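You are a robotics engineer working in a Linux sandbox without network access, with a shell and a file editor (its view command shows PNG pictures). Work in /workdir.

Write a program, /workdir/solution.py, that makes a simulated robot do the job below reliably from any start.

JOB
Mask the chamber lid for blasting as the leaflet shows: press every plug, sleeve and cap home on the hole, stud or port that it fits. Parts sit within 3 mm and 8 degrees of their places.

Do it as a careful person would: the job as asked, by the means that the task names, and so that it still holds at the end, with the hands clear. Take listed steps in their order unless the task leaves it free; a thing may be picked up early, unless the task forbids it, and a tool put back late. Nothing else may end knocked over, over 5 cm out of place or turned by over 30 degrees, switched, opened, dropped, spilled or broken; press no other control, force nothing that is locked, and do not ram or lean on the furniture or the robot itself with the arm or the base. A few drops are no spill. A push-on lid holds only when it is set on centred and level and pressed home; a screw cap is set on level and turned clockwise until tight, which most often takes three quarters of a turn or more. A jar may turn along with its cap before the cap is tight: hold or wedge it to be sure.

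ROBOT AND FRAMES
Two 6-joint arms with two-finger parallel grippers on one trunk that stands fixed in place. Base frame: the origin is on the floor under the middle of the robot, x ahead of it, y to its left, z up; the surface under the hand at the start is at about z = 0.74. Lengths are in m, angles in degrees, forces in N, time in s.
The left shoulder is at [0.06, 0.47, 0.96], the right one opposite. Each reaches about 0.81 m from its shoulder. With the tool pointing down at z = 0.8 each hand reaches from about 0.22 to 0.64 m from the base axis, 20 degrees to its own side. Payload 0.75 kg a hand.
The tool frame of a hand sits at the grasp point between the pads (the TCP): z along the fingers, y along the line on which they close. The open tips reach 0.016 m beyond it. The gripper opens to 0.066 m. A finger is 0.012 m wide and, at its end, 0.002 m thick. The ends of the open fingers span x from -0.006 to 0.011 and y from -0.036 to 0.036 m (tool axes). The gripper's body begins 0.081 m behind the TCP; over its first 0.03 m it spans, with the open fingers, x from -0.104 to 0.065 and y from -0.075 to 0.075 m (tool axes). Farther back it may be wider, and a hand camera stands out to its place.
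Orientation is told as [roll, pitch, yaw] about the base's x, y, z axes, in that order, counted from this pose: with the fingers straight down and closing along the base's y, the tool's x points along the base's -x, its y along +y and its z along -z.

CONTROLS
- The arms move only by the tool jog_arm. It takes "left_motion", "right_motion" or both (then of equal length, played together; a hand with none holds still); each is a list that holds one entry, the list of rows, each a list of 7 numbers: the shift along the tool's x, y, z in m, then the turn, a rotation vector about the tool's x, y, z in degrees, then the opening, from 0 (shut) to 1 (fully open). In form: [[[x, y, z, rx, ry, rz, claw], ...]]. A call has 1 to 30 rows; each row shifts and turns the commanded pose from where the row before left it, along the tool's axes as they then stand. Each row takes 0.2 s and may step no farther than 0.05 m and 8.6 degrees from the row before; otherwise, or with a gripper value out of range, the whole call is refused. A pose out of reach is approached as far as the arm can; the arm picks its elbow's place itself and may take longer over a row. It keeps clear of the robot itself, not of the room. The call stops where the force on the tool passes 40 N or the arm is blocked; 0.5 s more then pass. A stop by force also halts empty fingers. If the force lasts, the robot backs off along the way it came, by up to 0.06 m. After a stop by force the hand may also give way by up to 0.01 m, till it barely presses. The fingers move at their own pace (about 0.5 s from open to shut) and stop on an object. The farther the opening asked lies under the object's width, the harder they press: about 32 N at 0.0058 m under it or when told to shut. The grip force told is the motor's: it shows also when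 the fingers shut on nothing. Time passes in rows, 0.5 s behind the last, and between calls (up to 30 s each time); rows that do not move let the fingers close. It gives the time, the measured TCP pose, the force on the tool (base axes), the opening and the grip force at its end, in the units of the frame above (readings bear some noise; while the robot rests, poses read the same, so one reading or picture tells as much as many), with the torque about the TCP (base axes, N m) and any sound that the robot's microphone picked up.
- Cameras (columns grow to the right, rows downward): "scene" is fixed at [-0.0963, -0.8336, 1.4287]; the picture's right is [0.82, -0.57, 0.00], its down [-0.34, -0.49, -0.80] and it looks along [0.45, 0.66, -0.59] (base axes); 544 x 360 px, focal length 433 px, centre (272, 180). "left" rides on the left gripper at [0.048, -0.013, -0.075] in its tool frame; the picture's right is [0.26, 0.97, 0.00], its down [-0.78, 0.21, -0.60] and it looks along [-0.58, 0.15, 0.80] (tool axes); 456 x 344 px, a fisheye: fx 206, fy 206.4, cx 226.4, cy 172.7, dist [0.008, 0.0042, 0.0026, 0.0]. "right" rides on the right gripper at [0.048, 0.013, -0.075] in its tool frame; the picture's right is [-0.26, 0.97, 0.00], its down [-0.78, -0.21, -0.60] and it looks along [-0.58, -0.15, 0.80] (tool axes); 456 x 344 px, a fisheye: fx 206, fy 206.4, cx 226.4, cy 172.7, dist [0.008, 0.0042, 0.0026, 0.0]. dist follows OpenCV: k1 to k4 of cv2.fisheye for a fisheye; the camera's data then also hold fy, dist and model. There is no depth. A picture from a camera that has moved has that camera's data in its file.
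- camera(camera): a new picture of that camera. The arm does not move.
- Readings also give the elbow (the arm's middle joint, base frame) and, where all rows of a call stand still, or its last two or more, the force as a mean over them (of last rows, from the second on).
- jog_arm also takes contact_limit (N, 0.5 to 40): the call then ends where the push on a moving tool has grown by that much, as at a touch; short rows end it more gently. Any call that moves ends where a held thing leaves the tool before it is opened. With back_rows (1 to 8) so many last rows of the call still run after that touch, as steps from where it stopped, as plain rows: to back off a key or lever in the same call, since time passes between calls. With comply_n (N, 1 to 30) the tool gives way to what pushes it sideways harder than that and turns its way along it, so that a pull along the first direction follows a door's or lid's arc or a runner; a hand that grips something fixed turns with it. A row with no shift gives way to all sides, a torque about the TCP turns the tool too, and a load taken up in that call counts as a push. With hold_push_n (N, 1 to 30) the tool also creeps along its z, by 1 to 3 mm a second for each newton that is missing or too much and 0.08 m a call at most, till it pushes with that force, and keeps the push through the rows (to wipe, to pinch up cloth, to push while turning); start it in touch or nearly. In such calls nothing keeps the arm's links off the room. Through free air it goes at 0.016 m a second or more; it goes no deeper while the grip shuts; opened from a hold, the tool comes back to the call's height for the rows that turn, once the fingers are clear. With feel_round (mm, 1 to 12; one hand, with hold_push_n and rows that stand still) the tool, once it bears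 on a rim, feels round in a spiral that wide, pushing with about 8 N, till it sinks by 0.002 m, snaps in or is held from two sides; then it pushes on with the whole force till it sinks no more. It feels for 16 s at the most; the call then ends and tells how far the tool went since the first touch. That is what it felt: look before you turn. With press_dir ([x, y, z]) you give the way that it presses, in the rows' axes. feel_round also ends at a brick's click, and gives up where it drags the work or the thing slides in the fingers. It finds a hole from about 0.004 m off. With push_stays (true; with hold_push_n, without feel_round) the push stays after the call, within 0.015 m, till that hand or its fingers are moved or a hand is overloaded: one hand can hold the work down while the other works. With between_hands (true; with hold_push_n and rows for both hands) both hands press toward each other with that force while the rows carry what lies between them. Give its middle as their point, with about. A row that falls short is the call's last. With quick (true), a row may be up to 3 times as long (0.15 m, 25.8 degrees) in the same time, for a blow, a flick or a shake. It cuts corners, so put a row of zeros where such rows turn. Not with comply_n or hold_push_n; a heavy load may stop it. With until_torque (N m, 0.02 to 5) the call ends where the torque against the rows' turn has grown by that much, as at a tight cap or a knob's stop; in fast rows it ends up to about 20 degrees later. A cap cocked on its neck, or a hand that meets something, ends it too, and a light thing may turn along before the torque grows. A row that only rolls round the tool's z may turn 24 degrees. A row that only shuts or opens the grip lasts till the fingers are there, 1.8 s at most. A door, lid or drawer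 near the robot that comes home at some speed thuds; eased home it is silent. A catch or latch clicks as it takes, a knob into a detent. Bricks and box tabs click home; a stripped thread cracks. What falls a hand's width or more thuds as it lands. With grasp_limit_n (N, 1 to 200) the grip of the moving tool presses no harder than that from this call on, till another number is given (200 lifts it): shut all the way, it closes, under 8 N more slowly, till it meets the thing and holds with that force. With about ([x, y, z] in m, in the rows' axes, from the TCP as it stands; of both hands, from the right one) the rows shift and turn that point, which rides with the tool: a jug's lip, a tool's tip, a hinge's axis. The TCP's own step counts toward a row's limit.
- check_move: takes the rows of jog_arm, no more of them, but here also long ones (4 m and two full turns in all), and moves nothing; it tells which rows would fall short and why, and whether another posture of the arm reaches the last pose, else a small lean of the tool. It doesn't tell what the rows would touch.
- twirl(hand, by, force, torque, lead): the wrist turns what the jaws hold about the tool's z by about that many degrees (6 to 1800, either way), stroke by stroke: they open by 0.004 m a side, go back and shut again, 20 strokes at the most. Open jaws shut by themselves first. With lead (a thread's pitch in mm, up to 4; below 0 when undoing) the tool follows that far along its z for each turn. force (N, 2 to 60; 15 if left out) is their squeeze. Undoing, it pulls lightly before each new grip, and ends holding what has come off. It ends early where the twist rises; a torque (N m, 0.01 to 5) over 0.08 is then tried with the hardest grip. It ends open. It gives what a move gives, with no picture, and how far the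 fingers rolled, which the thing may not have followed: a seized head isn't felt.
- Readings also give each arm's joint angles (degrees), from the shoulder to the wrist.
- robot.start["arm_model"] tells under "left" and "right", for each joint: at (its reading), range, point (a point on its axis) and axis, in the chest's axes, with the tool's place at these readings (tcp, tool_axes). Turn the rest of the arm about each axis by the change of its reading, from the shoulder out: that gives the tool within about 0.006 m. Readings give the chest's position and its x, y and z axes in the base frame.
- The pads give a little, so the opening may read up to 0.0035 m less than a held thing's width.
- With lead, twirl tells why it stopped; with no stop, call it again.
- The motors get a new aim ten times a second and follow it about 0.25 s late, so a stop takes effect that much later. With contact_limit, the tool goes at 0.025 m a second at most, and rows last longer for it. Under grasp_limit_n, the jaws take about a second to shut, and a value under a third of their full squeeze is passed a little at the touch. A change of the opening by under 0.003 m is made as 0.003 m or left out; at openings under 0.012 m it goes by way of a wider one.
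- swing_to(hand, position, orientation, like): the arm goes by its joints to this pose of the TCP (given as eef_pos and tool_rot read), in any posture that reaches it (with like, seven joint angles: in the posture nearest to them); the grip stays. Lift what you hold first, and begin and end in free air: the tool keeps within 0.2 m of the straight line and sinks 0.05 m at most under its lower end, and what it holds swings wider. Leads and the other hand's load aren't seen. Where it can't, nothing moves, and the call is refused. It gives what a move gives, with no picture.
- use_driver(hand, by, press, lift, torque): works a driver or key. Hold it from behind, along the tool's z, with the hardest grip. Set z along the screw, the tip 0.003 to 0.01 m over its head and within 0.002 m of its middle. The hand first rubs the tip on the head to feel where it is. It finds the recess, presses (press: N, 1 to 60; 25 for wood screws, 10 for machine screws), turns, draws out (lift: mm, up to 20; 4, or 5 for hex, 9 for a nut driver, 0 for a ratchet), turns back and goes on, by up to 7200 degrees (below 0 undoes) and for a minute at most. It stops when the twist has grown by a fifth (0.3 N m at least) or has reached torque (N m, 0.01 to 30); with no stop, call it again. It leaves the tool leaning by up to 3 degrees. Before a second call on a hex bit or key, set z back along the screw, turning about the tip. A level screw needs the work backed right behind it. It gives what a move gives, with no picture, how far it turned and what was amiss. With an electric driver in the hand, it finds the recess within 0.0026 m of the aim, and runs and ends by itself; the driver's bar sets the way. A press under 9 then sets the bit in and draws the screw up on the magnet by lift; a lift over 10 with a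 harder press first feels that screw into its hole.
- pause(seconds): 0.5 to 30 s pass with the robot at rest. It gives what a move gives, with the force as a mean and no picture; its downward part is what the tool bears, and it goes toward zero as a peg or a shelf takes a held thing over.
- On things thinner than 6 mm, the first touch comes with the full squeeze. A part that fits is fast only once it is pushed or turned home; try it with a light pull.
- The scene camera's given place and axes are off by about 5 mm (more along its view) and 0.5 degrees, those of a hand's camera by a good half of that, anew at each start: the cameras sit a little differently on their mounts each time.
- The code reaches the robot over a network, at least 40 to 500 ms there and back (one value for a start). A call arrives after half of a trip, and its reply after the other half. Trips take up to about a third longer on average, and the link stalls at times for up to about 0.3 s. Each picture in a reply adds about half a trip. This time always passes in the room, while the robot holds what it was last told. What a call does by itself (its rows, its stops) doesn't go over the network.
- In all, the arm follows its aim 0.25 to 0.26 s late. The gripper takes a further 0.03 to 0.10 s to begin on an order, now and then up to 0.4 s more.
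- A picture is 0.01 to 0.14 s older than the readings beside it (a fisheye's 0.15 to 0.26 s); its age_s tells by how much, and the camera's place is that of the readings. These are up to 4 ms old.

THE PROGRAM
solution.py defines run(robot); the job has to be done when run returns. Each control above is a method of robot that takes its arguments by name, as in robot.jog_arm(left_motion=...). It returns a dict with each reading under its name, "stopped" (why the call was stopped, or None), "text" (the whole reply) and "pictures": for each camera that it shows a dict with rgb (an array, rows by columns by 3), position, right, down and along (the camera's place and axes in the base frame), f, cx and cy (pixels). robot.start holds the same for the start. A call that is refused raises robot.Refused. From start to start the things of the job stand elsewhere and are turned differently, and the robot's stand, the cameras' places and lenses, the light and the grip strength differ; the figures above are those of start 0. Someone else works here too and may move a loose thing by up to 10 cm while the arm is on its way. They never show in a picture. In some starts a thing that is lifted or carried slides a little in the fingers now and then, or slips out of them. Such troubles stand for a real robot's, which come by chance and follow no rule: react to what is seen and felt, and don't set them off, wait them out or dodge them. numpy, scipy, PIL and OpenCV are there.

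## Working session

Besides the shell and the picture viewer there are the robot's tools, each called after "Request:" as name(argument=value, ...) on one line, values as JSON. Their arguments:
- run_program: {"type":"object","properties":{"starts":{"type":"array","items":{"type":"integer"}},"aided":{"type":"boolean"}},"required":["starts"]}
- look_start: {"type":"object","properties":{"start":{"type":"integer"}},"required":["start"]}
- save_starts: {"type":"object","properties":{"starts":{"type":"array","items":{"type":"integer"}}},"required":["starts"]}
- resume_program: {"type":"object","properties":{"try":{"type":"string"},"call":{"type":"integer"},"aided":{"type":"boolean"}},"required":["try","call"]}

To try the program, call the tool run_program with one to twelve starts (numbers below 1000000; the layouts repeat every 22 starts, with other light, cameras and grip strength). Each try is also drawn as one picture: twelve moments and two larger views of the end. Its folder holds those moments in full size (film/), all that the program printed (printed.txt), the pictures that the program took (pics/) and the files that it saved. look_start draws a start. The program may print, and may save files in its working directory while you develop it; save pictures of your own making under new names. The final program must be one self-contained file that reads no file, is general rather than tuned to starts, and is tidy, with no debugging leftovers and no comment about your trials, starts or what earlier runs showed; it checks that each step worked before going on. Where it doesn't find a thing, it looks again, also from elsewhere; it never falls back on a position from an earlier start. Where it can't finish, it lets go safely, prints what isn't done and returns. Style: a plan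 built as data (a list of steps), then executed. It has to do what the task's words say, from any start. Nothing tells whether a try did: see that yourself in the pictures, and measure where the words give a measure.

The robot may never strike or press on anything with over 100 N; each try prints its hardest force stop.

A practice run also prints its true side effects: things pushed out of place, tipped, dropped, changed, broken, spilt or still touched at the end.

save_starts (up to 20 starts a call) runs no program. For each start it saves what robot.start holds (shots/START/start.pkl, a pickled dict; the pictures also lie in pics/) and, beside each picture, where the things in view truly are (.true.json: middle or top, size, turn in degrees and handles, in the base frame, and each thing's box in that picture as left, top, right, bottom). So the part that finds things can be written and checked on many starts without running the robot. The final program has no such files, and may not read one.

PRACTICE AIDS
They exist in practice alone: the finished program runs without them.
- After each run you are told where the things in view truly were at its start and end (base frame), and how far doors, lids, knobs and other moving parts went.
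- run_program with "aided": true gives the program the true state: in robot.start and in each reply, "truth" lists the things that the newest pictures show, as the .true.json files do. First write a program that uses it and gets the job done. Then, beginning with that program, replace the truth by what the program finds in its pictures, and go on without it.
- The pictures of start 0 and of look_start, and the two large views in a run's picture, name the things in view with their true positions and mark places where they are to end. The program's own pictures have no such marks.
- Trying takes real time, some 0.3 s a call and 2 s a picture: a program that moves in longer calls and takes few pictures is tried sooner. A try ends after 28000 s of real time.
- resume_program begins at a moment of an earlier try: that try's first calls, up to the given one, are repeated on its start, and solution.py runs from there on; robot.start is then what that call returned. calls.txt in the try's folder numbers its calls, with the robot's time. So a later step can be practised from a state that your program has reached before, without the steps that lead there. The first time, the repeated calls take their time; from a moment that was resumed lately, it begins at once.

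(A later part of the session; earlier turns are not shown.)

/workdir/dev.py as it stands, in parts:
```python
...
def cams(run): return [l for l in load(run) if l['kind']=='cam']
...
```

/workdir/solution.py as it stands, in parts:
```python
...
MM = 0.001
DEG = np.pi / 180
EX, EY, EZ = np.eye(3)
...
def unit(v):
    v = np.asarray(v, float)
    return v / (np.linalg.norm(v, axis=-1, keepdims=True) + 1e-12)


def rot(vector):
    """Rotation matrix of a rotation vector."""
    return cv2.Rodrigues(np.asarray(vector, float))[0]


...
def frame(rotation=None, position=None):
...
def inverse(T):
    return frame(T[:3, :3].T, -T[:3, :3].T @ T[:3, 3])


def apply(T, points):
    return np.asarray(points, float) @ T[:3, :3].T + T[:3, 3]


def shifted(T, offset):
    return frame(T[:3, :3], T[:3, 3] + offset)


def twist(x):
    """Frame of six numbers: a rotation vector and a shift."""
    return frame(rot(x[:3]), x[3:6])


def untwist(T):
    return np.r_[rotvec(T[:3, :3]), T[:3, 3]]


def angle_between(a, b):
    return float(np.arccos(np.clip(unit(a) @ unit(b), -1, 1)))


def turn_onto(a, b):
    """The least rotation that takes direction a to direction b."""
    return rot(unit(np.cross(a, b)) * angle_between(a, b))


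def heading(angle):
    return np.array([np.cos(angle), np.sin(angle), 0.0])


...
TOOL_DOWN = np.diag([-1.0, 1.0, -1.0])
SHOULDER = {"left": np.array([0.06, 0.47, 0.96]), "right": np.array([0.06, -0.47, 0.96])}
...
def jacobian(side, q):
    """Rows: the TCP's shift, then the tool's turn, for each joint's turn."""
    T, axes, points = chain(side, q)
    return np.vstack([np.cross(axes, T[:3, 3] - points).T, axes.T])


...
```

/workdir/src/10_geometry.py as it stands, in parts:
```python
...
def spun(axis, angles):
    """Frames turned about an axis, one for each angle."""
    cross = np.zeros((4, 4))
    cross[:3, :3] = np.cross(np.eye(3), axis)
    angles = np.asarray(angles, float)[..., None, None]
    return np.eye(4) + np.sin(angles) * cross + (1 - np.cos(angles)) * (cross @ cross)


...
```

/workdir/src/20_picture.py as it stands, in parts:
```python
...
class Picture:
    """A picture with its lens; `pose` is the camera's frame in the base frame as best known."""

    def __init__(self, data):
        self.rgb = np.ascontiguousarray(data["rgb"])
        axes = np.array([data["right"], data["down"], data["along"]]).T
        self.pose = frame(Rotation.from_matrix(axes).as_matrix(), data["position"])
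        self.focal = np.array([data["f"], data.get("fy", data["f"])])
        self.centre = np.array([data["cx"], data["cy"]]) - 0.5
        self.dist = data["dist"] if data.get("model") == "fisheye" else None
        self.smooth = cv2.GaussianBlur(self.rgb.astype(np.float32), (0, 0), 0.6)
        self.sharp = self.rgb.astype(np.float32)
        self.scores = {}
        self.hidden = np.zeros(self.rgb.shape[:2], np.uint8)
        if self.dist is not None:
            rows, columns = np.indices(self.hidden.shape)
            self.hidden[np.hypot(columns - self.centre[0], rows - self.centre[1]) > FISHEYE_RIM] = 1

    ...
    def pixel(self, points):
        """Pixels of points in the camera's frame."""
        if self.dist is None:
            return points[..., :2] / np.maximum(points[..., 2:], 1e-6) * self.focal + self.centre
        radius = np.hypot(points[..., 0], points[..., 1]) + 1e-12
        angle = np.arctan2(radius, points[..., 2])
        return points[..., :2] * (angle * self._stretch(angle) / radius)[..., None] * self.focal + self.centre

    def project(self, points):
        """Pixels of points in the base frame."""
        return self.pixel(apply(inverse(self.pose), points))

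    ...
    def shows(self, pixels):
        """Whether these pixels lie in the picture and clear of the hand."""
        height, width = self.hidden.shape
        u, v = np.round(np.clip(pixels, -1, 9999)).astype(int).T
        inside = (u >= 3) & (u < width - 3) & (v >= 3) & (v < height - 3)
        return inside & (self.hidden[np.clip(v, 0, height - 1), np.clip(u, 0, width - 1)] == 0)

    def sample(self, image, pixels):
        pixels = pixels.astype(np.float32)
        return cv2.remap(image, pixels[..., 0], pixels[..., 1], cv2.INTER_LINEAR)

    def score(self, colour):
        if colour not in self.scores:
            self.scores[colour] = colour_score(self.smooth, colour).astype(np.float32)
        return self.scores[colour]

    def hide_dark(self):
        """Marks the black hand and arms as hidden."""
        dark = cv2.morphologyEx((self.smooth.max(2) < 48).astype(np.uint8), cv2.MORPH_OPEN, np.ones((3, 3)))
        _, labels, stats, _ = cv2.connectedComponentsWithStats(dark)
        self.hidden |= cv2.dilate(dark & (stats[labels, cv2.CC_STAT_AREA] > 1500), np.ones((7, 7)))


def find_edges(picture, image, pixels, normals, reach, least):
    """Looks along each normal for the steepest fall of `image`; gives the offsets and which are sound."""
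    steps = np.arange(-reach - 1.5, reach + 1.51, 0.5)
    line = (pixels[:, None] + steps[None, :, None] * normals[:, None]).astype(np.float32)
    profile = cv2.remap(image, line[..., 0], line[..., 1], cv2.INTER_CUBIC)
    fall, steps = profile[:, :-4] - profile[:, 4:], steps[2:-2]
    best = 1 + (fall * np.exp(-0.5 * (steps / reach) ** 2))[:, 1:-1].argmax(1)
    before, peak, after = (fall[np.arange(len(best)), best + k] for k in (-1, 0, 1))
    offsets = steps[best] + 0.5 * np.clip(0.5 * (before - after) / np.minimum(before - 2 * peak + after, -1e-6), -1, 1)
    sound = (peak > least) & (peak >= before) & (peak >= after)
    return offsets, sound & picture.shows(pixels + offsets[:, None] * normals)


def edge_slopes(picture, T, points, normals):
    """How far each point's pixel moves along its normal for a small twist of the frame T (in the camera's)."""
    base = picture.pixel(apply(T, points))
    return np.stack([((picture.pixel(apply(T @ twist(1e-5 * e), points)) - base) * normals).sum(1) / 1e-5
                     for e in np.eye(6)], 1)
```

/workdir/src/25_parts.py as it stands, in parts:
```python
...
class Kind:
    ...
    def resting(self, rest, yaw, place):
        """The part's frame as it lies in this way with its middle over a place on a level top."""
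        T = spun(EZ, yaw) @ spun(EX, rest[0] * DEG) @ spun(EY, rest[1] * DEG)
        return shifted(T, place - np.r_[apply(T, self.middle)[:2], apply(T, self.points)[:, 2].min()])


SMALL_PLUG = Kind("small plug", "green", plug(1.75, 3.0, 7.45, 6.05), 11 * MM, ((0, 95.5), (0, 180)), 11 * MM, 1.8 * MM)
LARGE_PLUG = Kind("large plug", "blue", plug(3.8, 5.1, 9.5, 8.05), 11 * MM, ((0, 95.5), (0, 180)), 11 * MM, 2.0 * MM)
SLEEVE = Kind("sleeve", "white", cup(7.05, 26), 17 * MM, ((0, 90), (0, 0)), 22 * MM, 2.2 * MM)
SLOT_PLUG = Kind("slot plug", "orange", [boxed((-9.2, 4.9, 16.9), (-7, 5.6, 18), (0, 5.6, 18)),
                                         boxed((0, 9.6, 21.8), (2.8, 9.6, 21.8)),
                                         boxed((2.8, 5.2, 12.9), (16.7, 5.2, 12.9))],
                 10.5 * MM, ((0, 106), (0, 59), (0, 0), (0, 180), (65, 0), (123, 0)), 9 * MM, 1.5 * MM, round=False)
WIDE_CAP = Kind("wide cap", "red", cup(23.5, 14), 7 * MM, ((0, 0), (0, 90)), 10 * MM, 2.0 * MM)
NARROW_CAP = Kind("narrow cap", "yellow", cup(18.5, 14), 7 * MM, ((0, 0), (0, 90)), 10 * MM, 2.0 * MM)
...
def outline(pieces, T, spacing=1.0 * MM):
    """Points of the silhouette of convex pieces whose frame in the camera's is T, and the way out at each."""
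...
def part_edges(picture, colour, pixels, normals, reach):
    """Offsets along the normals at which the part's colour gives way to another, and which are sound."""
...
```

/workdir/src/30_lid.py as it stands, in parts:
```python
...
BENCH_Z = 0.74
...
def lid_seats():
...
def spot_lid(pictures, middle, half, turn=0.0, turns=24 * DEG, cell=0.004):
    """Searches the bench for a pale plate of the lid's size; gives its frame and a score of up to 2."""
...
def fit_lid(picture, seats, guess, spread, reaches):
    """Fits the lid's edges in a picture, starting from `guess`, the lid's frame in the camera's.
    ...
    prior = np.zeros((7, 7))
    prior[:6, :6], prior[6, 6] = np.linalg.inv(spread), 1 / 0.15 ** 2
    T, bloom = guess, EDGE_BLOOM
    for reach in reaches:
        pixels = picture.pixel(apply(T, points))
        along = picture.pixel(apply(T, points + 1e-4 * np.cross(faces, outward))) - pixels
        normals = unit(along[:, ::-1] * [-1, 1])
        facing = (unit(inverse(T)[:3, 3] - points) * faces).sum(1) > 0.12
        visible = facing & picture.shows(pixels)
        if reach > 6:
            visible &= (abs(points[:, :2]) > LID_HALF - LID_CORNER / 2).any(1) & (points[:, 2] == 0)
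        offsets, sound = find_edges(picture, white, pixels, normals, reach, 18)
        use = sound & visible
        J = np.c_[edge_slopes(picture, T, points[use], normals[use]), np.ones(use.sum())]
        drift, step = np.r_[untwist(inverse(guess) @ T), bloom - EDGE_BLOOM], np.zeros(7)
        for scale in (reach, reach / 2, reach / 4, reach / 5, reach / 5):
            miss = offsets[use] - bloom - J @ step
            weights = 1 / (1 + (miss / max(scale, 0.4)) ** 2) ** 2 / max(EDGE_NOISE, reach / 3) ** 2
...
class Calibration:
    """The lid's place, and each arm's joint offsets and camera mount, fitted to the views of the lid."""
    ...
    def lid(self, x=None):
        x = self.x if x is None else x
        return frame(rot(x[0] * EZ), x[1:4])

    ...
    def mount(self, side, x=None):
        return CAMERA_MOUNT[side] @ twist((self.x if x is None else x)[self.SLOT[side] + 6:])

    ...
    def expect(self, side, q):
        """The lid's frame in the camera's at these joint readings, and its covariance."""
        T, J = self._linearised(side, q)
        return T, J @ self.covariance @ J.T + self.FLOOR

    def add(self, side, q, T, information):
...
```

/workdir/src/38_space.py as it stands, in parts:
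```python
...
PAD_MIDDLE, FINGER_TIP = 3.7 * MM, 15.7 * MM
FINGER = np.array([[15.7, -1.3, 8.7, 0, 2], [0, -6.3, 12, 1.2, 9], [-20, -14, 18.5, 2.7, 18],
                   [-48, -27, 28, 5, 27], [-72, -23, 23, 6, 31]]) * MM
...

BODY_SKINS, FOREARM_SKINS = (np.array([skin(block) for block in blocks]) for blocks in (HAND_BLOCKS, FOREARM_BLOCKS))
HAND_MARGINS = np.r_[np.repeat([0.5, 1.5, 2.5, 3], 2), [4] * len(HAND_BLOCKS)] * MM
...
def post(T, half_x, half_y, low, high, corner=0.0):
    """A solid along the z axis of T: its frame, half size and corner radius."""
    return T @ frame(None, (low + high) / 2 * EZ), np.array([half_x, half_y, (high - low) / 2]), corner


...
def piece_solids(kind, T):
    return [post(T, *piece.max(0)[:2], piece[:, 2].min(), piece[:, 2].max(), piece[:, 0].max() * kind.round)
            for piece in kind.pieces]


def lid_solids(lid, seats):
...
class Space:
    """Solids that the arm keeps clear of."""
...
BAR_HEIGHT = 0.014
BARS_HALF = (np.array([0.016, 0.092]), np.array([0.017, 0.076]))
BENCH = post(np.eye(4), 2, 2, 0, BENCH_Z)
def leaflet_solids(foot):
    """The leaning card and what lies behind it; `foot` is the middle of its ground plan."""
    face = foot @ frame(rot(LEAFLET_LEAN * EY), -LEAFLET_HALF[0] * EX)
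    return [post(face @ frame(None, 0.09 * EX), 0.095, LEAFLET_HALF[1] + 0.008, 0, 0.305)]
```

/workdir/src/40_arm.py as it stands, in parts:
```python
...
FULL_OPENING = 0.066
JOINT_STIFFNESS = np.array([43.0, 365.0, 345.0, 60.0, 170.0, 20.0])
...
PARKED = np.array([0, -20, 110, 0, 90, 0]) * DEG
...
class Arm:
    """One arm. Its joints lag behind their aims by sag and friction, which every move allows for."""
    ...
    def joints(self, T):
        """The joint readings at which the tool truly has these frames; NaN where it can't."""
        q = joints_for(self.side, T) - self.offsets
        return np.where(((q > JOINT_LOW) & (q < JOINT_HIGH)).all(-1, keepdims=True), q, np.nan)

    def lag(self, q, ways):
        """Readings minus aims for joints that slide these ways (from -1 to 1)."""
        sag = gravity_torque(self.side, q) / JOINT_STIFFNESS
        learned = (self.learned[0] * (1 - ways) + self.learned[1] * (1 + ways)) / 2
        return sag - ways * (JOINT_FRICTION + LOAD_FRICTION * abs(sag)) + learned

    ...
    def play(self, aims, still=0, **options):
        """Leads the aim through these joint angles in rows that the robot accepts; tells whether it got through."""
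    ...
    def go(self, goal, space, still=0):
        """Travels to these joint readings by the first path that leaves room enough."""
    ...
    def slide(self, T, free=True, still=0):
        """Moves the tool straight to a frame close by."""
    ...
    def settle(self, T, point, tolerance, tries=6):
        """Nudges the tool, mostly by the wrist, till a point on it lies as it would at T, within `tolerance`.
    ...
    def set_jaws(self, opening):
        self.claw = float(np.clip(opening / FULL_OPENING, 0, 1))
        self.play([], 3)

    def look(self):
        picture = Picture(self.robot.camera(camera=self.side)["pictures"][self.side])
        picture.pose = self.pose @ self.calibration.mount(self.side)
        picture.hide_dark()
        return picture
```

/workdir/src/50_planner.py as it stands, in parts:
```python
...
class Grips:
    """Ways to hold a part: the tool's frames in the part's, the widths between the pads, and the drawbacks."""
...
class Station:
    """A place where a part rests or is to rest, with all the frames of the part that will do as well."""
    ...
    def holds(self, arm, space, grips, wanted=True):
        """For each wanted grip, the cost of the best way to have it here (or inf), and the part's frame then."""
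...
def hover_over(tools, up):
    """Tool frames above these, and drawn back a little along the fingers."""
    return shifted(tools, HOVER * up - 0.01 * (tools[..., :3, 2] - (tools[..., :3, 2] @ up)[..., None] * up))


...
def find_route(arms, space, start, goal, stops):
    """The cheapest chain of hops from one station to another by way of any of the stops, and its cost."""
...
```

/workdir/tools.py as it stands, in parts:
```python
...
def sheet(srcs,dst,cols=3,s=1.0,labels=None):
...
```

View /workdir/tmp/a.png

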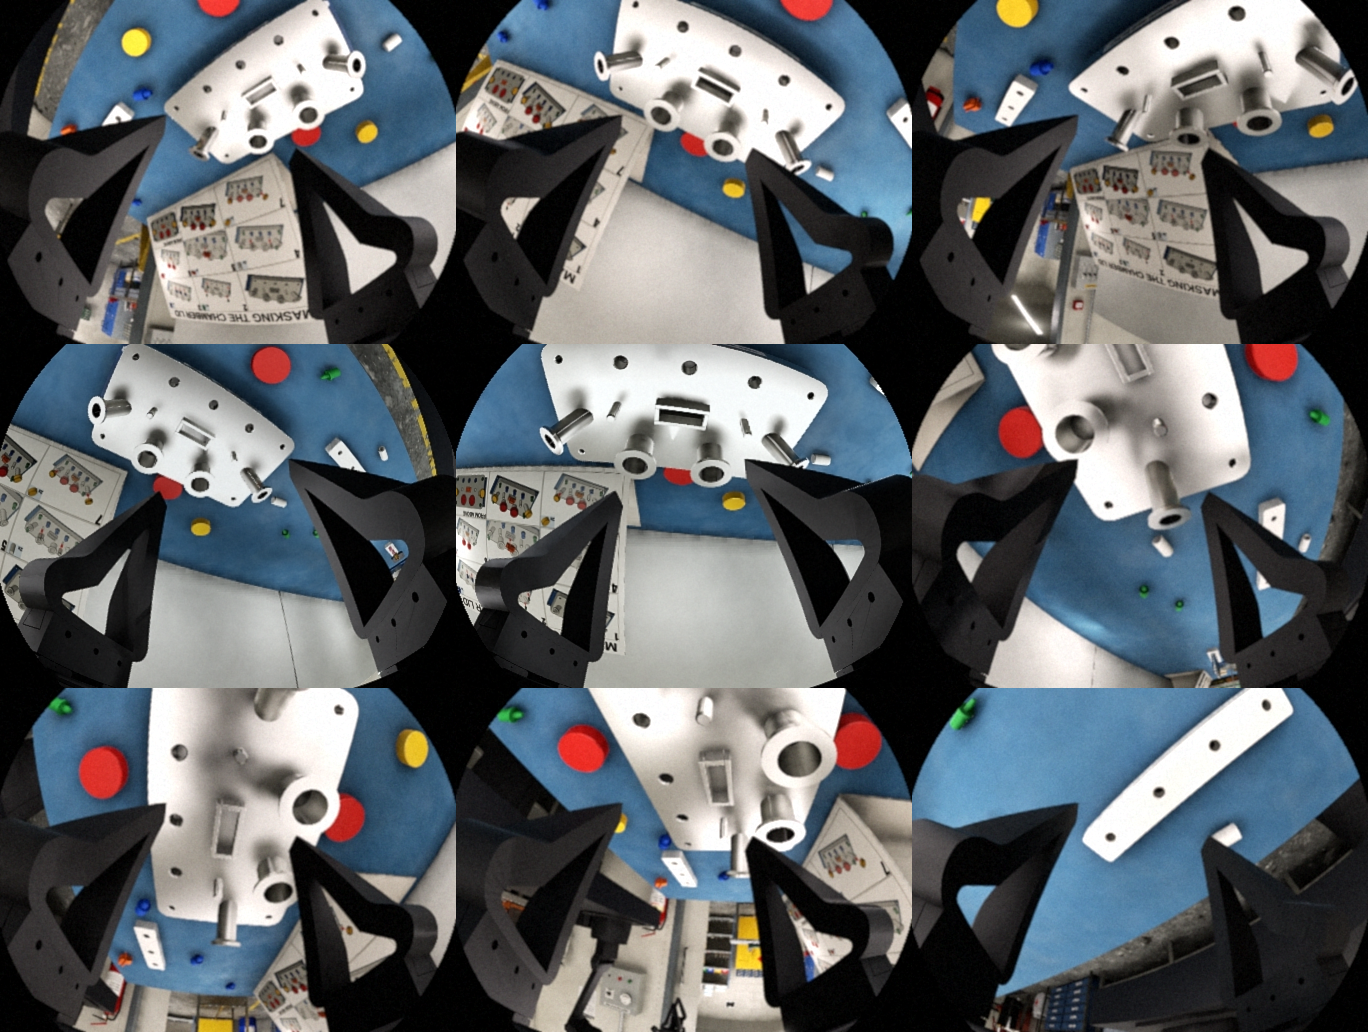

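```bash
cd /workdir && cat >> src/25_parts.py <<'E'


def spread_about(T, pivot, turns, shifts):
    """Covariance of a twist of T, given spreads (degrees, mm) about and along the axes of another frame."""
    D = inverse(T) @ pivot
    R, lever = D[:3, :3], np.cross(np.eye(3), D[:3, 3])
    A = np.block([[R, np.zeros((3, 3))], [lever @ R, R]]) * np.r_[np.array(turns) * DEG, np.array(shifts) * MM]
    return A @ A.T


def fit_part(pictures, kind, guess, spread, reaches=(6, 4, 3, 2, 2)):
    """Fits a part's outline in pictures, starting from `guess`, whose covariance is `spread`.

    Gives the part's frame and the share of its visible outline that agrees.
    """
    prior, pose = np.linalg.inv(spread), guess
    for reach in reaches:
        slopes, misses, visible = [], [], 0
        for picture in pictures:
            T = inverse(picture.pose) @ pose
            points, ways = outline(kind.pieces, T)
            pixels = picture.pixel(apply(T, points))
            normals = unit(picture.pixel(apply(T, points + 1e-4 * ways)) - pixels)
            offsets, sound = part_edges(picture, kind.colour, pixels, normals, reach)
            clear = picture.sees(apply(pose, points))
            slopes.append(edge_slopes(picture, T, points, normals)[sound & clear])
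            misses.append(offsets[sound & clear])
            visible += clear.sum()
        J, offsets = np.vstack(slopes), np.concatenate(misses)
        drift, step = untwist(inverse(guess) @ pose), np.zeros(6)
        for scale in (reach, reach / 2, reach / 4):
            weights = 1 / (1 + ((offsets - J @ step) / scale) ** 2) ** 2 / max(0.5, reach / 4) ** 2
            step = np.linalg.solve(J.T @ (J * weights[:, None]) + prior, J.T @ (weights * offsets) - prior @ drift)
        pose = pose @ twist(step)
    return pose, (abs(offsets - J @ step) < 0.7).sum() / max(visible, 25 * len(pictures))
E
python - <<'E'
import re
p='/workdir/src/20_picture.py'; s=open(p).read()
s=s.replace('''    def __init__(self, data):
        self.rgb''','''    def __init__(self, data):
        self.hand = None
        self.rgb''')
s=s.replace('''    def sample(self, image, pixels):''','''    def sees(self, points):
        """Whether these points lie in the picture with no finger in front of them."""
        clear = self.shows(self.project(points))
        if self.hand:
            tool, opening = self.hand
            eye, ends = apply(inverse(tool), self.pose[:3, 3]), apply(inverse(tool), points)
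            reach = np.minimum(np.linalg.norm(ends - eye, axis=1), 0.12)[:, None, None]
            line = eye + unit(ends - eye)[:, None] * reach * np.linspace(0.3, 1, 40)[:, None]
            clear &= ~in_fingers(line, opening, 0.8 * MM).any(1)
        return clear

    def sample(self, image, pixels):''')
s=s[:s.index('    def hide_dark(self):')]+s[s.index('def find_edges'):]
s=s.replace('''        return self.scores[colour]

def find_edges''','''        return self.scores[colour]


def find_edges''')
open(p,'w').write(s)
p='/workdir/src/38_space.py'; s=open(p).read()
s=s.replace('''BODY_SKINS, FOREARM_SKINS =''','''def in_fingers(points, opening, margin):
    """Whether points, given in the tool's frame, lie within the fingers."""
    x, y, z = np.moveaxis(points, -1, 0)
    x0, x1, y0, y1 = (np.interp(-z, -FINGER[:, 0], FINGER[:, k]) for k in range(1, 5))
    out = abs(y) - opening / 2
    return (z < FINGER_TIP + margin) & (x > x0 - margin) & (x < x1 + margin) & (out > y0 - margin) & (out < y1 + margin)


BODY_SKINS, FOREARM_SKINS =''')
open(p,'w').write(s)
p='/workdir/src/40_arm.py'; s=open(p).read()
s=s.replace('''        picture.hide_dark()
''','''        picture.hand = self.pose, self.opening
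''')
open(p,'w').write(s)
p='/workdir/src/30_lid.py'; s=open(p).read()
s=s.replace('''        visible = facing & picture.shows(pixels)
''','''        visible = facing & picture.sees(apply(picture.pose @ T, points))
''')
open(p,'w').write(s)
E
cat > exbase.py <<'E'

import pickle, time, traceback
class Rec:
    def __init__(s,robot):
        s.robot=robot; s.start=robot.start; s.Refused=robot.Refused; s.log=[]; s.last=robot.start; s.arms={}; s.tag=''; s.truth=robot.start.get('truth')
    def __getattr__(s,name):
        def call(**k):
            r=getattr(s.robot,name)(**k)
            if name=='camera':
                c=k['camera']; s.truth=r.get('truth')
                s.log.append(dict(kind='cam',h=c,tag=s.tag,pic=r['pictures'][c],truth=r.get('truth'),r={a:b for a,b in s.last.items() if a not in('pictures','truth','text','arm_model')},q={h:a.q.copy() for h,a in s.arms.items()},x=next(iter(s.arms.values())).calibration.x.copy() if s.arms else None))
            else:
                s.last=r; h=k.get('hand') or ('left' if 'left_motion' in k else 'right')
                s.log.append(dict(kind=name,h=h,tag=s.tag,k=k,aim=s.arms[h].aim.copy() if s.arms else None,r={a:b for a,b in r.items() if a not in('pictures','truth')}))
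                if r['stopped']: print('STOPPED',s.tag,r['stopped'])
            return r
        return call
    def save(s): pickle.dump(s.log,open('log.pkl','wb'))
def leaned(p,lean,az,roll):
    """tool z leans toward azimuth az; roll 0: camera on the low side"""
    return shifted(spun(EZ,az)@spun(EY,-lean)@TOOL_DOWN@spun(EZ,roll),p)
def lid_look(arm,cal,seats,p=None):
    p=p or arm.look(); T,S=cal.expect(arm.side,arm.q); sd=np.sqrt(np.trace(S[3:,3:])+.01*np.trace(S[:3,:3])); T0=T
    if sd>.012:
        W,sc=spot_lid([p],cal.lid()[:3,3],np.array([.06,.06]),cal.x[0],10*DEG,.003); T=inverse(p.pose)@W; re=[14,10,7,5,3,2]
    else: re=[10,7,5,3,2] if sd>.002 else [5,3,2]
    T,I,sh=fit_lid(p,seats,T,S*4,re)
    if sh>.45: cal.add(arm.side,arm.q,T,I)
    if sh<.5: print("poor lid view",arm.side,sh)
    p.pose=arm.pose@cal.mount(arm.side)
    return p.pose@T
FREE=Space([BENCH])
def setup(rb,n=7,sides=('left','right')):
    pics=[Picture(d) for d in rb.start['pictures'].values()]
    W,sc=spot_lid(pics,np.array([.5,0,0]),np.array([.25,.5])); cal=Calibration(W); seats=lid_seats()
    A={h:Arm(rb,h,cal) for h in ('left','right')}; rb.arms=A
    for h in A: A[h].go(PARKED,FREE)
    for h in sides:
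        a=A[h]; cnt=0
        for dx,dy,dz,lean,daz,roll in [(-.05,0,.17,10,0,0),(-.04,0,.13,25,20,-40),(-.03,.03,.11,20,-35,60),(-.06,0,.10,35,0,0),(-.03,-.03,.11,0,0,-70),(-.03,0,.10,25,45,30),(-.03,0,.11,25,-50,-20),(-.04,0,.11,-5,0,80)][:n]:
            p=cal.lid()[:3,3]+[dx,dy,dz]; d=p-SHOULDER[h]; az=np.arctan2(d[1],d[0])
            for back in np.arange(0,.3,.01):
                q=a.joints(leaned(p-back*heading(az),lean*DEG+back*2,az+daz*DEG,roll*DEG))
                if q[2]>35*DEG: break
            else: continue
            a.go(q,FREE,2); lid_look(a,cal,seats)
        a.go(PARKED,FREE)
        print(h,(cal.offsets(h)/DEG).round(2),(cal.x[cal.SLOT[h]+6:][:6]*[57,57,57,1e3,1e3,1e3]).round(2))
    print('lid',cal.x[:4].round(4))
    return A,cal,seats
def run(robot):
    rb=Rec(robot); np.set_printoptions(linewidth=200,suppress=True)
    try: main(rb)
    finally: rb.save()
E
cat > ex6.py <<'E'

TR=[(SMALL_PLUG,.535,.287,132,95.5),(SMALL_PLUG,.496,.356,71,95.5),(SMALL_PLUG,.272,.107,155,95.5),(SMALL_PLUG,.417,.427,110,95.5),(LARGE_PLUG,.423,-.268,-120,95.5),(LARGE_PLUG,.506,-.405,-110,95.5),(LARGE_PLUG,.345,-.132,-119,95.5),(SLEEVE,.479,.206,103,90),(SLEEVE,.274,.296,-97,90),(SLOT_PLUG,.27,-.325,63-90,106),(WIDE_CAP,.319,.039,0,0),(WIDE_CAP,.55,.025,0,0),(NARROW_CAP,.609,.121,0,0),(NARROW_CAP,.286,-.077,0,0)]
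def wr(a): return np.r_[a.reply[a.side+'_ft_force']].round(1)
def snd(a): return [l for l in a.reply['text'].split('\n') if 'sound' in l or 'heard' in l]
def held_fit(a,kind,H,p):
    g=a.pose@H; W,sh=fit_part([p],kind,g,spread_about(g,a.pose@frame(None,[PAD_MIDDLE,0,.011]),(2,6,2),(1.5,.4,1.5)))
    H2=inverse(a.pose)@W; print('  held',round(sh,2),'dpos',((apply(H2,kind.hold*EZ)-apply(H,kind.hold*EZ))/MM).round(2),'dturn',(np.cross(H[:3,2],H2[:3,2])/DEG).round(1),'y',round(apply(H2,kind.hold*EZ)[1]/MM,2)); return H2
def main(rb):
    A,cal,seats=setup(rb,6); W=cal.lid()
    parts={i:(k,k.resting((0,t),yaw*DEG,np.array([x,y,BENCH_Z]))) for i,(k,x,y,yaw,t) in enumerate(TR)}
    fixed=leaflet_solids(frame(rot(2*DEG*EZ),[.664,-.251,BENCH_Z]))+[post(W@frame(None,[-.106,y,-.036]),*h,0,BAR_HEIGHT) for y,h in zip((.275,-.265),BARS_HALF)]+[BENCH]
    for i,si in ((6,4),(2,2),(10,10),(13,13)):
        kind,P=parts.pop(i); seat=seats[si]; sp=Space(fixed+lid_solids(W,seats)+[x for o in parts.values() for x in piece_solids(*o)]); rb.tag=kind.colour
        sk=(0,) if kind.half[0]>.015 else (0,-12,12,-24,24); goal=Station(kind,cal.lid()@seat.home,seat)
        route,c=find_route(A,sp,Station(kind,P,skews=sk),goal,[]); print(kind.name,c,len(route))
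        if not route: continue
        h=route[0]; a=A[h.side]; a.claw=(h.width+JAW_SLACK)/FULL_OPENING
        print(' go',a.go(a.joints(hover_over(h.pose@h.grip,EZ)),sp,2))
        for up in (8,0):
            p=a.look(); mid=frame(None,apply(P,kind.middle)); P2,sh=fit_part([p],kind,P,spread_about(P,mid,(1,1,10),(5,5,.7)),(10,7,5,3,2,2))
            print(' fit',round(sh,2),((apply(P2,kind.middle)-mid[:3,3])/MM).round(1)); D=P2@inverse(P); 
            D=frame(turn_onto(P[:3,2],P2[:3,2])); D=shifted(D,apply(P2,kind.hold*EZ)-apply(D@P,kind.hold*EZ)); h.pose=D@h.pose; P=D@P
            T=shifted(h.pose@h.grip,up*MM*EZ); a.slide(T,still=1)
        tip=np.array([PAD_MIDDLE,0,.012]); n=len(rb.log); ok=a.settle(T,tip,np.eye(3)/MM); print(' settle',ok,len(rb.log)-n,((apply(a.pose,tip)-apply(T,tip))/MM).round(1))
        H=inverse(a.pose)@h.pose; a.set_jaws(0); print(' open',a.opening,h.width,a.reply[a.side+'_grasp_force'],snd(a))
        H=inverse(h.grip); a.slide(hover_over(T,EZ),still=1); H=held_fit(a,kind,H,a.look()); print(' open',a.opening)
        g=Grips(inverse(H)[None],np.array([h.width]),np.zeros(1)); c,F=goal.holds(a,sp,g); F=F[0]; up=goal.up; a.claw=0
        print(' goal cost',c,'go',a.go(a.joints(hover_over(F@inverse(H),up)),sp,2))
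        tol=(np.eye(3)-.7*np.outer(up,up))/(.5*MM); tipP=np.array([0,0,kind.points[:,2].min()])
        for d in (8,2):
            p=a.look(); L=lid_look(a,cal,seats,p); H=held_fit(a,kind,H,p); F2=L@seat.home; F=shifted(frame(turn_onto(F[:3,2],F2[:3,2]))@frame(F[:3,:3]),F2[:3,3])
            T=shifted(F@inverse(H),(kind.entry+d*MM)*up); a.slide(T,still=1)
        tip=apply(H,tipP); n=len(rb.log); ok=a.settle(T,tip,tol)
        def st(t): 
            E=inverse(F)@a.pose@H; print('  ',t,'tip',((apply(E,tipP)-tipP)/MM).round(1),'tilt',round(angle_between(E[:3,2],EZ)/DEG,1),'F',wr(a),a.opening,snd(a))
        st('settled %s %d'%(ok,len(rb.log)-n)); a.look()
        a.slide(shifted(T,-.007*up),False); st('in')
        a.slide(shifted(T,-(kind.entry+2*MM)*up),False); st('home'); a.look()
        pt=apply(H,kind.hold*EZ); q0=a.q
        for f in (5,10,15,20,25,30):
            tq=jacobian(a.side,a.q,pt)[:3].T@(-f*up); aim=a.q-a.lag(a.q,np.zeros(6))+tq/JOINT_STIFFNESS
            if not a.play([aim],1): break
            st('F%d'%f)
        a.look(); a.play([a.q-a.lag(a.q,np.zeros(6))],1); st('relaxed'); held_fit(a,kind,H,a.look())
        a.set_jaws(h.width+JAW_SLACK); st('opened'); a.look(); a.slide(hover_over(a.pose,up),still=1); p=a.look(); seat.filled=True
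        L=lid_look(a,cal,seats,p); g=L@seat.home; P2,sh=fit_part([p],kind,g,spread_about(g,g,(4,4,1),(.5,.5,4))); print(' final',round(sh,2),(untwist(inverse(g)@P2)*[57,57,57,1e3,1e3,1e3]).round(1))
        a.go(PARKED,sp)
E
cat src/*.py exbase.py ex6.py > solution.py
sed -i 's/as_matrix()@TOOL_DOWN,r\[h+._eef_pos.\])/as_matrix(),r[h+"_eef_pos"])@TOOL_DOWN/; s/p.pose=p.tool@cal.mount(l\[.h.\])$/p.pose=p.tool@cal.mount(l["h"]); p.hand=p.tool,l["r"][l["h"]+"_opening"]/' dev.py; grep -n "tread\|p.hand" dev.py; python -c "import solution"
```

```text
7:def tread(h,r): return frame(Rotation.from_euler('xyz',r[h+'_tool_rot'],degrees=True).as_matrix(),r[h+"_eef_pos"])@TOOL_DOWN
15:    if l['h']!='scene': p.tool=cal.tool(l['h'],l['q'][l['h']]); p.pose=p.tool@cal.mount(l["h"]); p.hand=p.tool,l["r"][l["h"]+"_opening"]
```

Request:
run_program(starts=[14], aided=true)

```text
start 14: the program ran to its end; ended at 429 s after 188 calls; force stops 0; side effects: none; picture: runs/017_start14/film.png
truly, at the start (base frame, m): small masking plug middle [0.535, 0.287, 0.747], turned 132.0 degrees; small masking plug middle [0.496, 0.356, 0.747], turned 71.0 degrees; small masking plug middle [0.272, 0.107, 0.747], turned 155.0 degrees; small masking plug middle [0.417, 0.427, 0.747], turned 110.0 degrees; large masking plug middle [0.423, -0.268, 0.749], turned -120.0 degrees; large masking plug middle [0.506, -0.405, 0.749], turned -110.0 degrees; large masking plug middle [0.345, -0.132, 0.749], turned -119.0 degrees; stud sleeve middle [0.479, 0.206, 0.747], turned 103.0 degrees; stud sleeve middle [0.274, 0.296, 0.747], turned -97.0 degrees; slot plug middle [0.27, -0.325, 0.749], turned 63.0 degrees; wide port cap middle [0.319, 0.039, 0.747], turned -40.0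 degrees; wide port cap middle [0.55, 0.025, 0.747], turned -131.0 degrees; narrow port cap middle [0.609, 0.121, 0.747], turned 65.0 degrees; narrow port cap middle [0.286, -0.077, 0.747], turned -52.0 degrees; leaflet middle [0.664, -0.251, 0.873], turned -88.0 degrees
truly, at the end (base frame, m): small masking plug middle [0.535, 0.287, 0.747], turned 132.0 degrees; small masking plug middle [0.272, 0.107, 0.747], turned 155.0 degrees; large masking plug middle [0.423, -0.268, 0.749], turned -120.0 degrees; large masking plug middle [0.506, -0.405, 0.749], turned -110.0 degrees; large masking plug middle [0.397, 0.01, 0.784], turned -171.0 degrees; stud sleeve middle [0.479, 0.206, 0.747], turned 103.0 degrees; slot plug middle [0.27, -0.325, 0.749], turned 63.0 degrees; wide port cap middle [0.478, 0.078, 0.798], turned 30.0 degrees; wide port cap middle [0.55, 0.025, 0.747], turned -131.0 degrees; narrow port cap middle [0.609, 0.121, 0.747], turned 65.0 degrees; narrow port cap middle [0.451, -0.101, 0.811], turned -143.0 degrees; pole rod middle [0.475, 0.737, 0.782], turned -90.0 degrees
.8  -0.17 -1.64] dturn [  0.7 -10.8  -0.2] y -0.17
 open 0.0447
 goal cost [0.70481614] go True
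poor lid view left 0.49044585987261147
  held 0.65 dpos [-5.67  0.42  2.92] dturn [-1.   9.8  0.2] y 0.25
poor lid view left 0.4527027027027027
  held 0.77 dpos [-0.47  0.08  0.39] dturn [-0.2  0.6  0. ] y 0.33
   settled False 6 tip [-10.4   9.9  11.9] tilt 0.8 F [-3.9  4.5  1.1] 0.0443 []
   in tip [-5.4 10.4  9.6] tilt 0.4 F [-4.9  5.6  4. ] 0.0443 []
   home tip [-6.3 11.   9. ] tilt 0.2 F [-5.2  5.9  7.3] 0.0443 []
   F5 tip [-11.7  12.5   8.9] tilt 0.1 F [ 5.4 -5.5  4.1] 0.0441 []
   F10 tip [-20.6  14.3   5.1] tilt 0.5 F [ 3.3 -4.5  4.7] 0.043 []
   F15 tip [-29.6  14.7   0. ] tilt 1.3 F [ 2.5 -4.8  5.9] 0.0428 []
   F20 tip [-42.1  15.1  -9.5] tilt 2.7 F [ 2.  -3.5  7.4] 0.0424 []
   F25 tip [-42.2  15.3  -9.4] tilt 1.7 F [ 12.6 -14.3   8. ] 0.0424 []
   F30 tip [-42.   15.4  -9.3] tilt 0.8 F [ 13.  -15.5   9.8] 0.0424 []
   relaxed tip [-41.9  15.1  -8.4] tilt 0.9 F [ 6.4 -9.1 -1.6] 0.0424 []
  held 0.01 dpos [-0.34  0.13 -0.81] dturn [-0.2 -1.7  0.1] y 0.46
   opened tip [-41.9  15.1  -8.2] tilt 0.9 F [-0.6  0.8 -0.9] 0.0573 []
 final 0.01 [ 0.1 -0.1 -0.  -0.1  0.1 -0.8]
narrow cap 2.388496225921797 1
 go True
 fit 0.87 [ 2.6 -1.   1.6]
 fit 0.82 [ 0.2 -0.  -0.2]
 settle True 0 [ 0.2 -0.2  0.2]
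 open 0.0359 0.037 32.1 []
  held 0.85 dpos [0.06 0.01 0.17] dturn [ 0.4 -0.7 -0.1] y 0.01
 open 0.0359
 goal cost [0.06438441] go True
  held 0.69 dpos [ 0.03  0.05 -0.33] dturn [-0.1  0.3  0. ] y 0.06
poor lid view right 0.49206349206349204
  held 0.61 dpos [0.16 0.12 0.03] dturn [ 0.5 -1.5 -0.1] y 0.18
   settled True 3 tip [-0.5 -0.1 11.8] tilt 0.4 F [ 1.5  0.9 -0.8] 0.0359 []
   in tip [0.4 0.3 8.1] tilt 0.1 F [-7.7 -7.9  6.4] 0.0359 []
   home tip [-0.1  0.4  3.5] tilt 0.1 F [-5.2 -5.7  5.2] 0.0359 []
   F5 tip [-0.1  0.4  3.5] tilt 0.1 F [ 1.7 -1.8  4.9] 0.0359 []
   F10 tip [-0.2 -0.1  3.5] tilt 0.3 F [ 2.5 -4.1  5.3] 0.0359 []
   F15 tip [-0.4 -0.1  2.7] tilt 0.3 F [ 5.9 -4.8  6.4] 0.0359 ['heard: snap']
   F20 tip [-0.3 -0.1  2.7] tilt 0.4 F [  4.6 -10.8  11.8] 0.0359 []
   F25 tip [-0.4 -0.1  2.6] tilt 0.8 F [  6.  -13.4  14.7] 0.0359 []
   F30 tip [-0.3 -0.1  2.5] tilt 1.3 F [  7.9 -15.   15.9] 0.0359 []
   relaxed tip [-0.1 -0.2  2.6] tilt 1.3 F [ 3.4  2.9 -1.1] 0.0359 []
  held 0.77 dpos [-0.21  0.01 -0.76] dturn [ 0.3  1.  -0.1] y 0.19
   opened tip [ 0.3 -1.1  2. ] tilt 1.2 F [ 3.8  3.1 -0.8] 0.0468 []
 final 0.89 [-0.1  0.  -0.  -0.   0.3  3.3]
```

```bash
cd /workdir && head -52 runs/017_start14/printed.txt; cat > t8.py <<'E'
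from dev import *
L=cams('runs/017_start14')
print([(i,l['tag']) for i,l in enumerate(L) if l['tag']])
c=lambda l:l['pic']['rgb'][20:240,90:370,::-1].copy()
sheet([c(l) for l in L if l['tag']],'tmp/a.png',6,.85,[i for i,l in enumerate(L) if l['tag']])
E
python t8.py >/dev/null
```

```text
left [ 0.33 -0.11 -0.02 -1.22 -1.23  0.38] [-0.2  -0.15 -0.07 -1.67 -1.31  1.19]
right [-0.73 -0.09 -0.08  1.12  0.11  4.39] [-0.1  -0.13  0.01  0.93 -0.9   0.21]
lid [-0.0034  0.4488  0.0082  0.7766]
large plug 4.500811304485598 1
 go True
 fit 0.55 [ 2.2 -0.6  0.5]
 fit 0.86 [-0.1 -0.2  0.8]
 settle True 0 [-0.2  0.1  0.5]
 open 0.0145 0.016100000000000003 32.7 []
  held 0.84 dpos [-0.18 -0.07  0.64] dturn [-0.   0.5  0.1] y -0.07
 open 0.0145
 goal cost [1.01851872] go True
  held 0.56 dpos [-0.38 -0.05  1.87] dturn [ 0.4 -0.7 -0.6] y -0.12
poor lid view right 0.49504950495049505
  held 0.56 dpos [-0.1  -0.17 -0.08] dturn [-0.1  2.1  0.2] y -0.28
   settled True 0 tip [-0.3  0.  14.1] tilt 0.2 F [0.8 0.3 1.5] 0.0145 []
   in tip [1.  0.8 8.8] tilt 0.3 F [-2.8 -6.1  3.6] 0.0145 []
   home tip [ 2.  -0.1  5.9] tilt 0.6 F [-2.8 -5.7  8.5] 0.0145 []
   F5 tip [ 2.  -0.2  5.9] tilt 0.6 F [-2.7 -1.3  3.9] 0.0145 []
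   F10 tip [ 1.9 -0.2  5.9] tilt 0.6 F [-0.3  0.   4.5] 0.0145 []
   F15 tip [ 1.8 -0.3  5.6] tilt 0.6 F [1.6 0.2 8.1] 0.0145 []
   F20 tip [ 1.6 -0.1  5.1] tilt 0.6 F [ 2.6 -0.1 10.8] 0.0145 []
   F25 tip [ 1.9 -0.5  4.5] tilt 0.7 F [ 1.9  0.7 13. ] 0.0145 []
   F30 tip [ 1.5 -0.5  3.5] tilt 1.4 F [ 3.   2.1 16.7] 0.0145 []
   relaxed tip [ 1.5 -0.5  3.5] tilt 1.3 F [ 1.5  1.3 -2.1] 0.0145 []
  held 0.4 dpos [ 0.08 -0.13 -0.31] dturn [-0.2  0.4  0.4] y -0.41
   opened tip [ 2.5 -0.9  4.7] tilt 1.3 F [-0.2  1.7 -0.2] 0.0265 []
 final 0.1 [ 1.2 -0.1 -0.  -0.  -0.3 -1.4]
small plug 4.208694577347744 1
 go True
 fit 0.82 [ 4.  -3.7 -0. ]
 fit 0.77 [-0.  -0.7 -0.1]
 settle False 6 [-19.8 113.3  85. ]
 open 0.0 0.0121 25.4 []
  held 0.0 dpos [ 0.  0. -0.] dturn [-0.  0.  0.] y 0.0
 open 0.0
 goal cost [1.] go True
poor lid view left 0.0
  held 0.0 dpos [-0.  0.  0.] dturn [ 0.  0. -0.] y 0.0
poor lid view left 0.0
  held 0.0 dpos [0. 0. 0.] dturn [ 0.  0. -0.] y 0.0
   settled False 6 tip [-104.5  265.    96.1] tilt 28.2 F [ 0.8 -3.3 -1.5] 0.0 []
   in tip [-105.7  265.6   97. ] tilt 28.3 F [ 0.8 -2.8 -1.8] 0.0 []
   home tip [-108.   265.2   99.1] tilt 28.9 F [ 0.1 -2.3 -1.6] 0.0 []
   F5 tip [-110.5  266.7  101. ] tilt 28.9 F [ 0.9 -2.2 -0.2] 0.0 []
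   F10 tip [-114.3  268.6  101.1] tilt 28.9 F [ 1.1 -1.9 -1.4] 0.0 []
   F15 tip [-119.8  270.3  100.2] tilt 28.7 F [ 1.6 -2.7 -0.9] 0.0 []
   F20 tip [-127.2  272.8   98.2] tilt 28.4 F [ 1.2 -1.9 -1. ] 0.0 []
   F25 tip [-136.2  276.3   95.3] tilt 27.9 F [ 1.1 -2.3 -0.6] 0.0 []
   F30 tip [-145.6  279.    92.8] tilt 27.5 F [ 1.5 -2.8 -1.5] 0.0 []
   relaxed tip [-148.2  280.3   97. ] tilt 27.6 F [ 1.2 -2.7 -1.1] 0.0 []
  held 0.0 dpos [-0. -0.  0.] dturn [-0.  0.  0.] y 0.0
```

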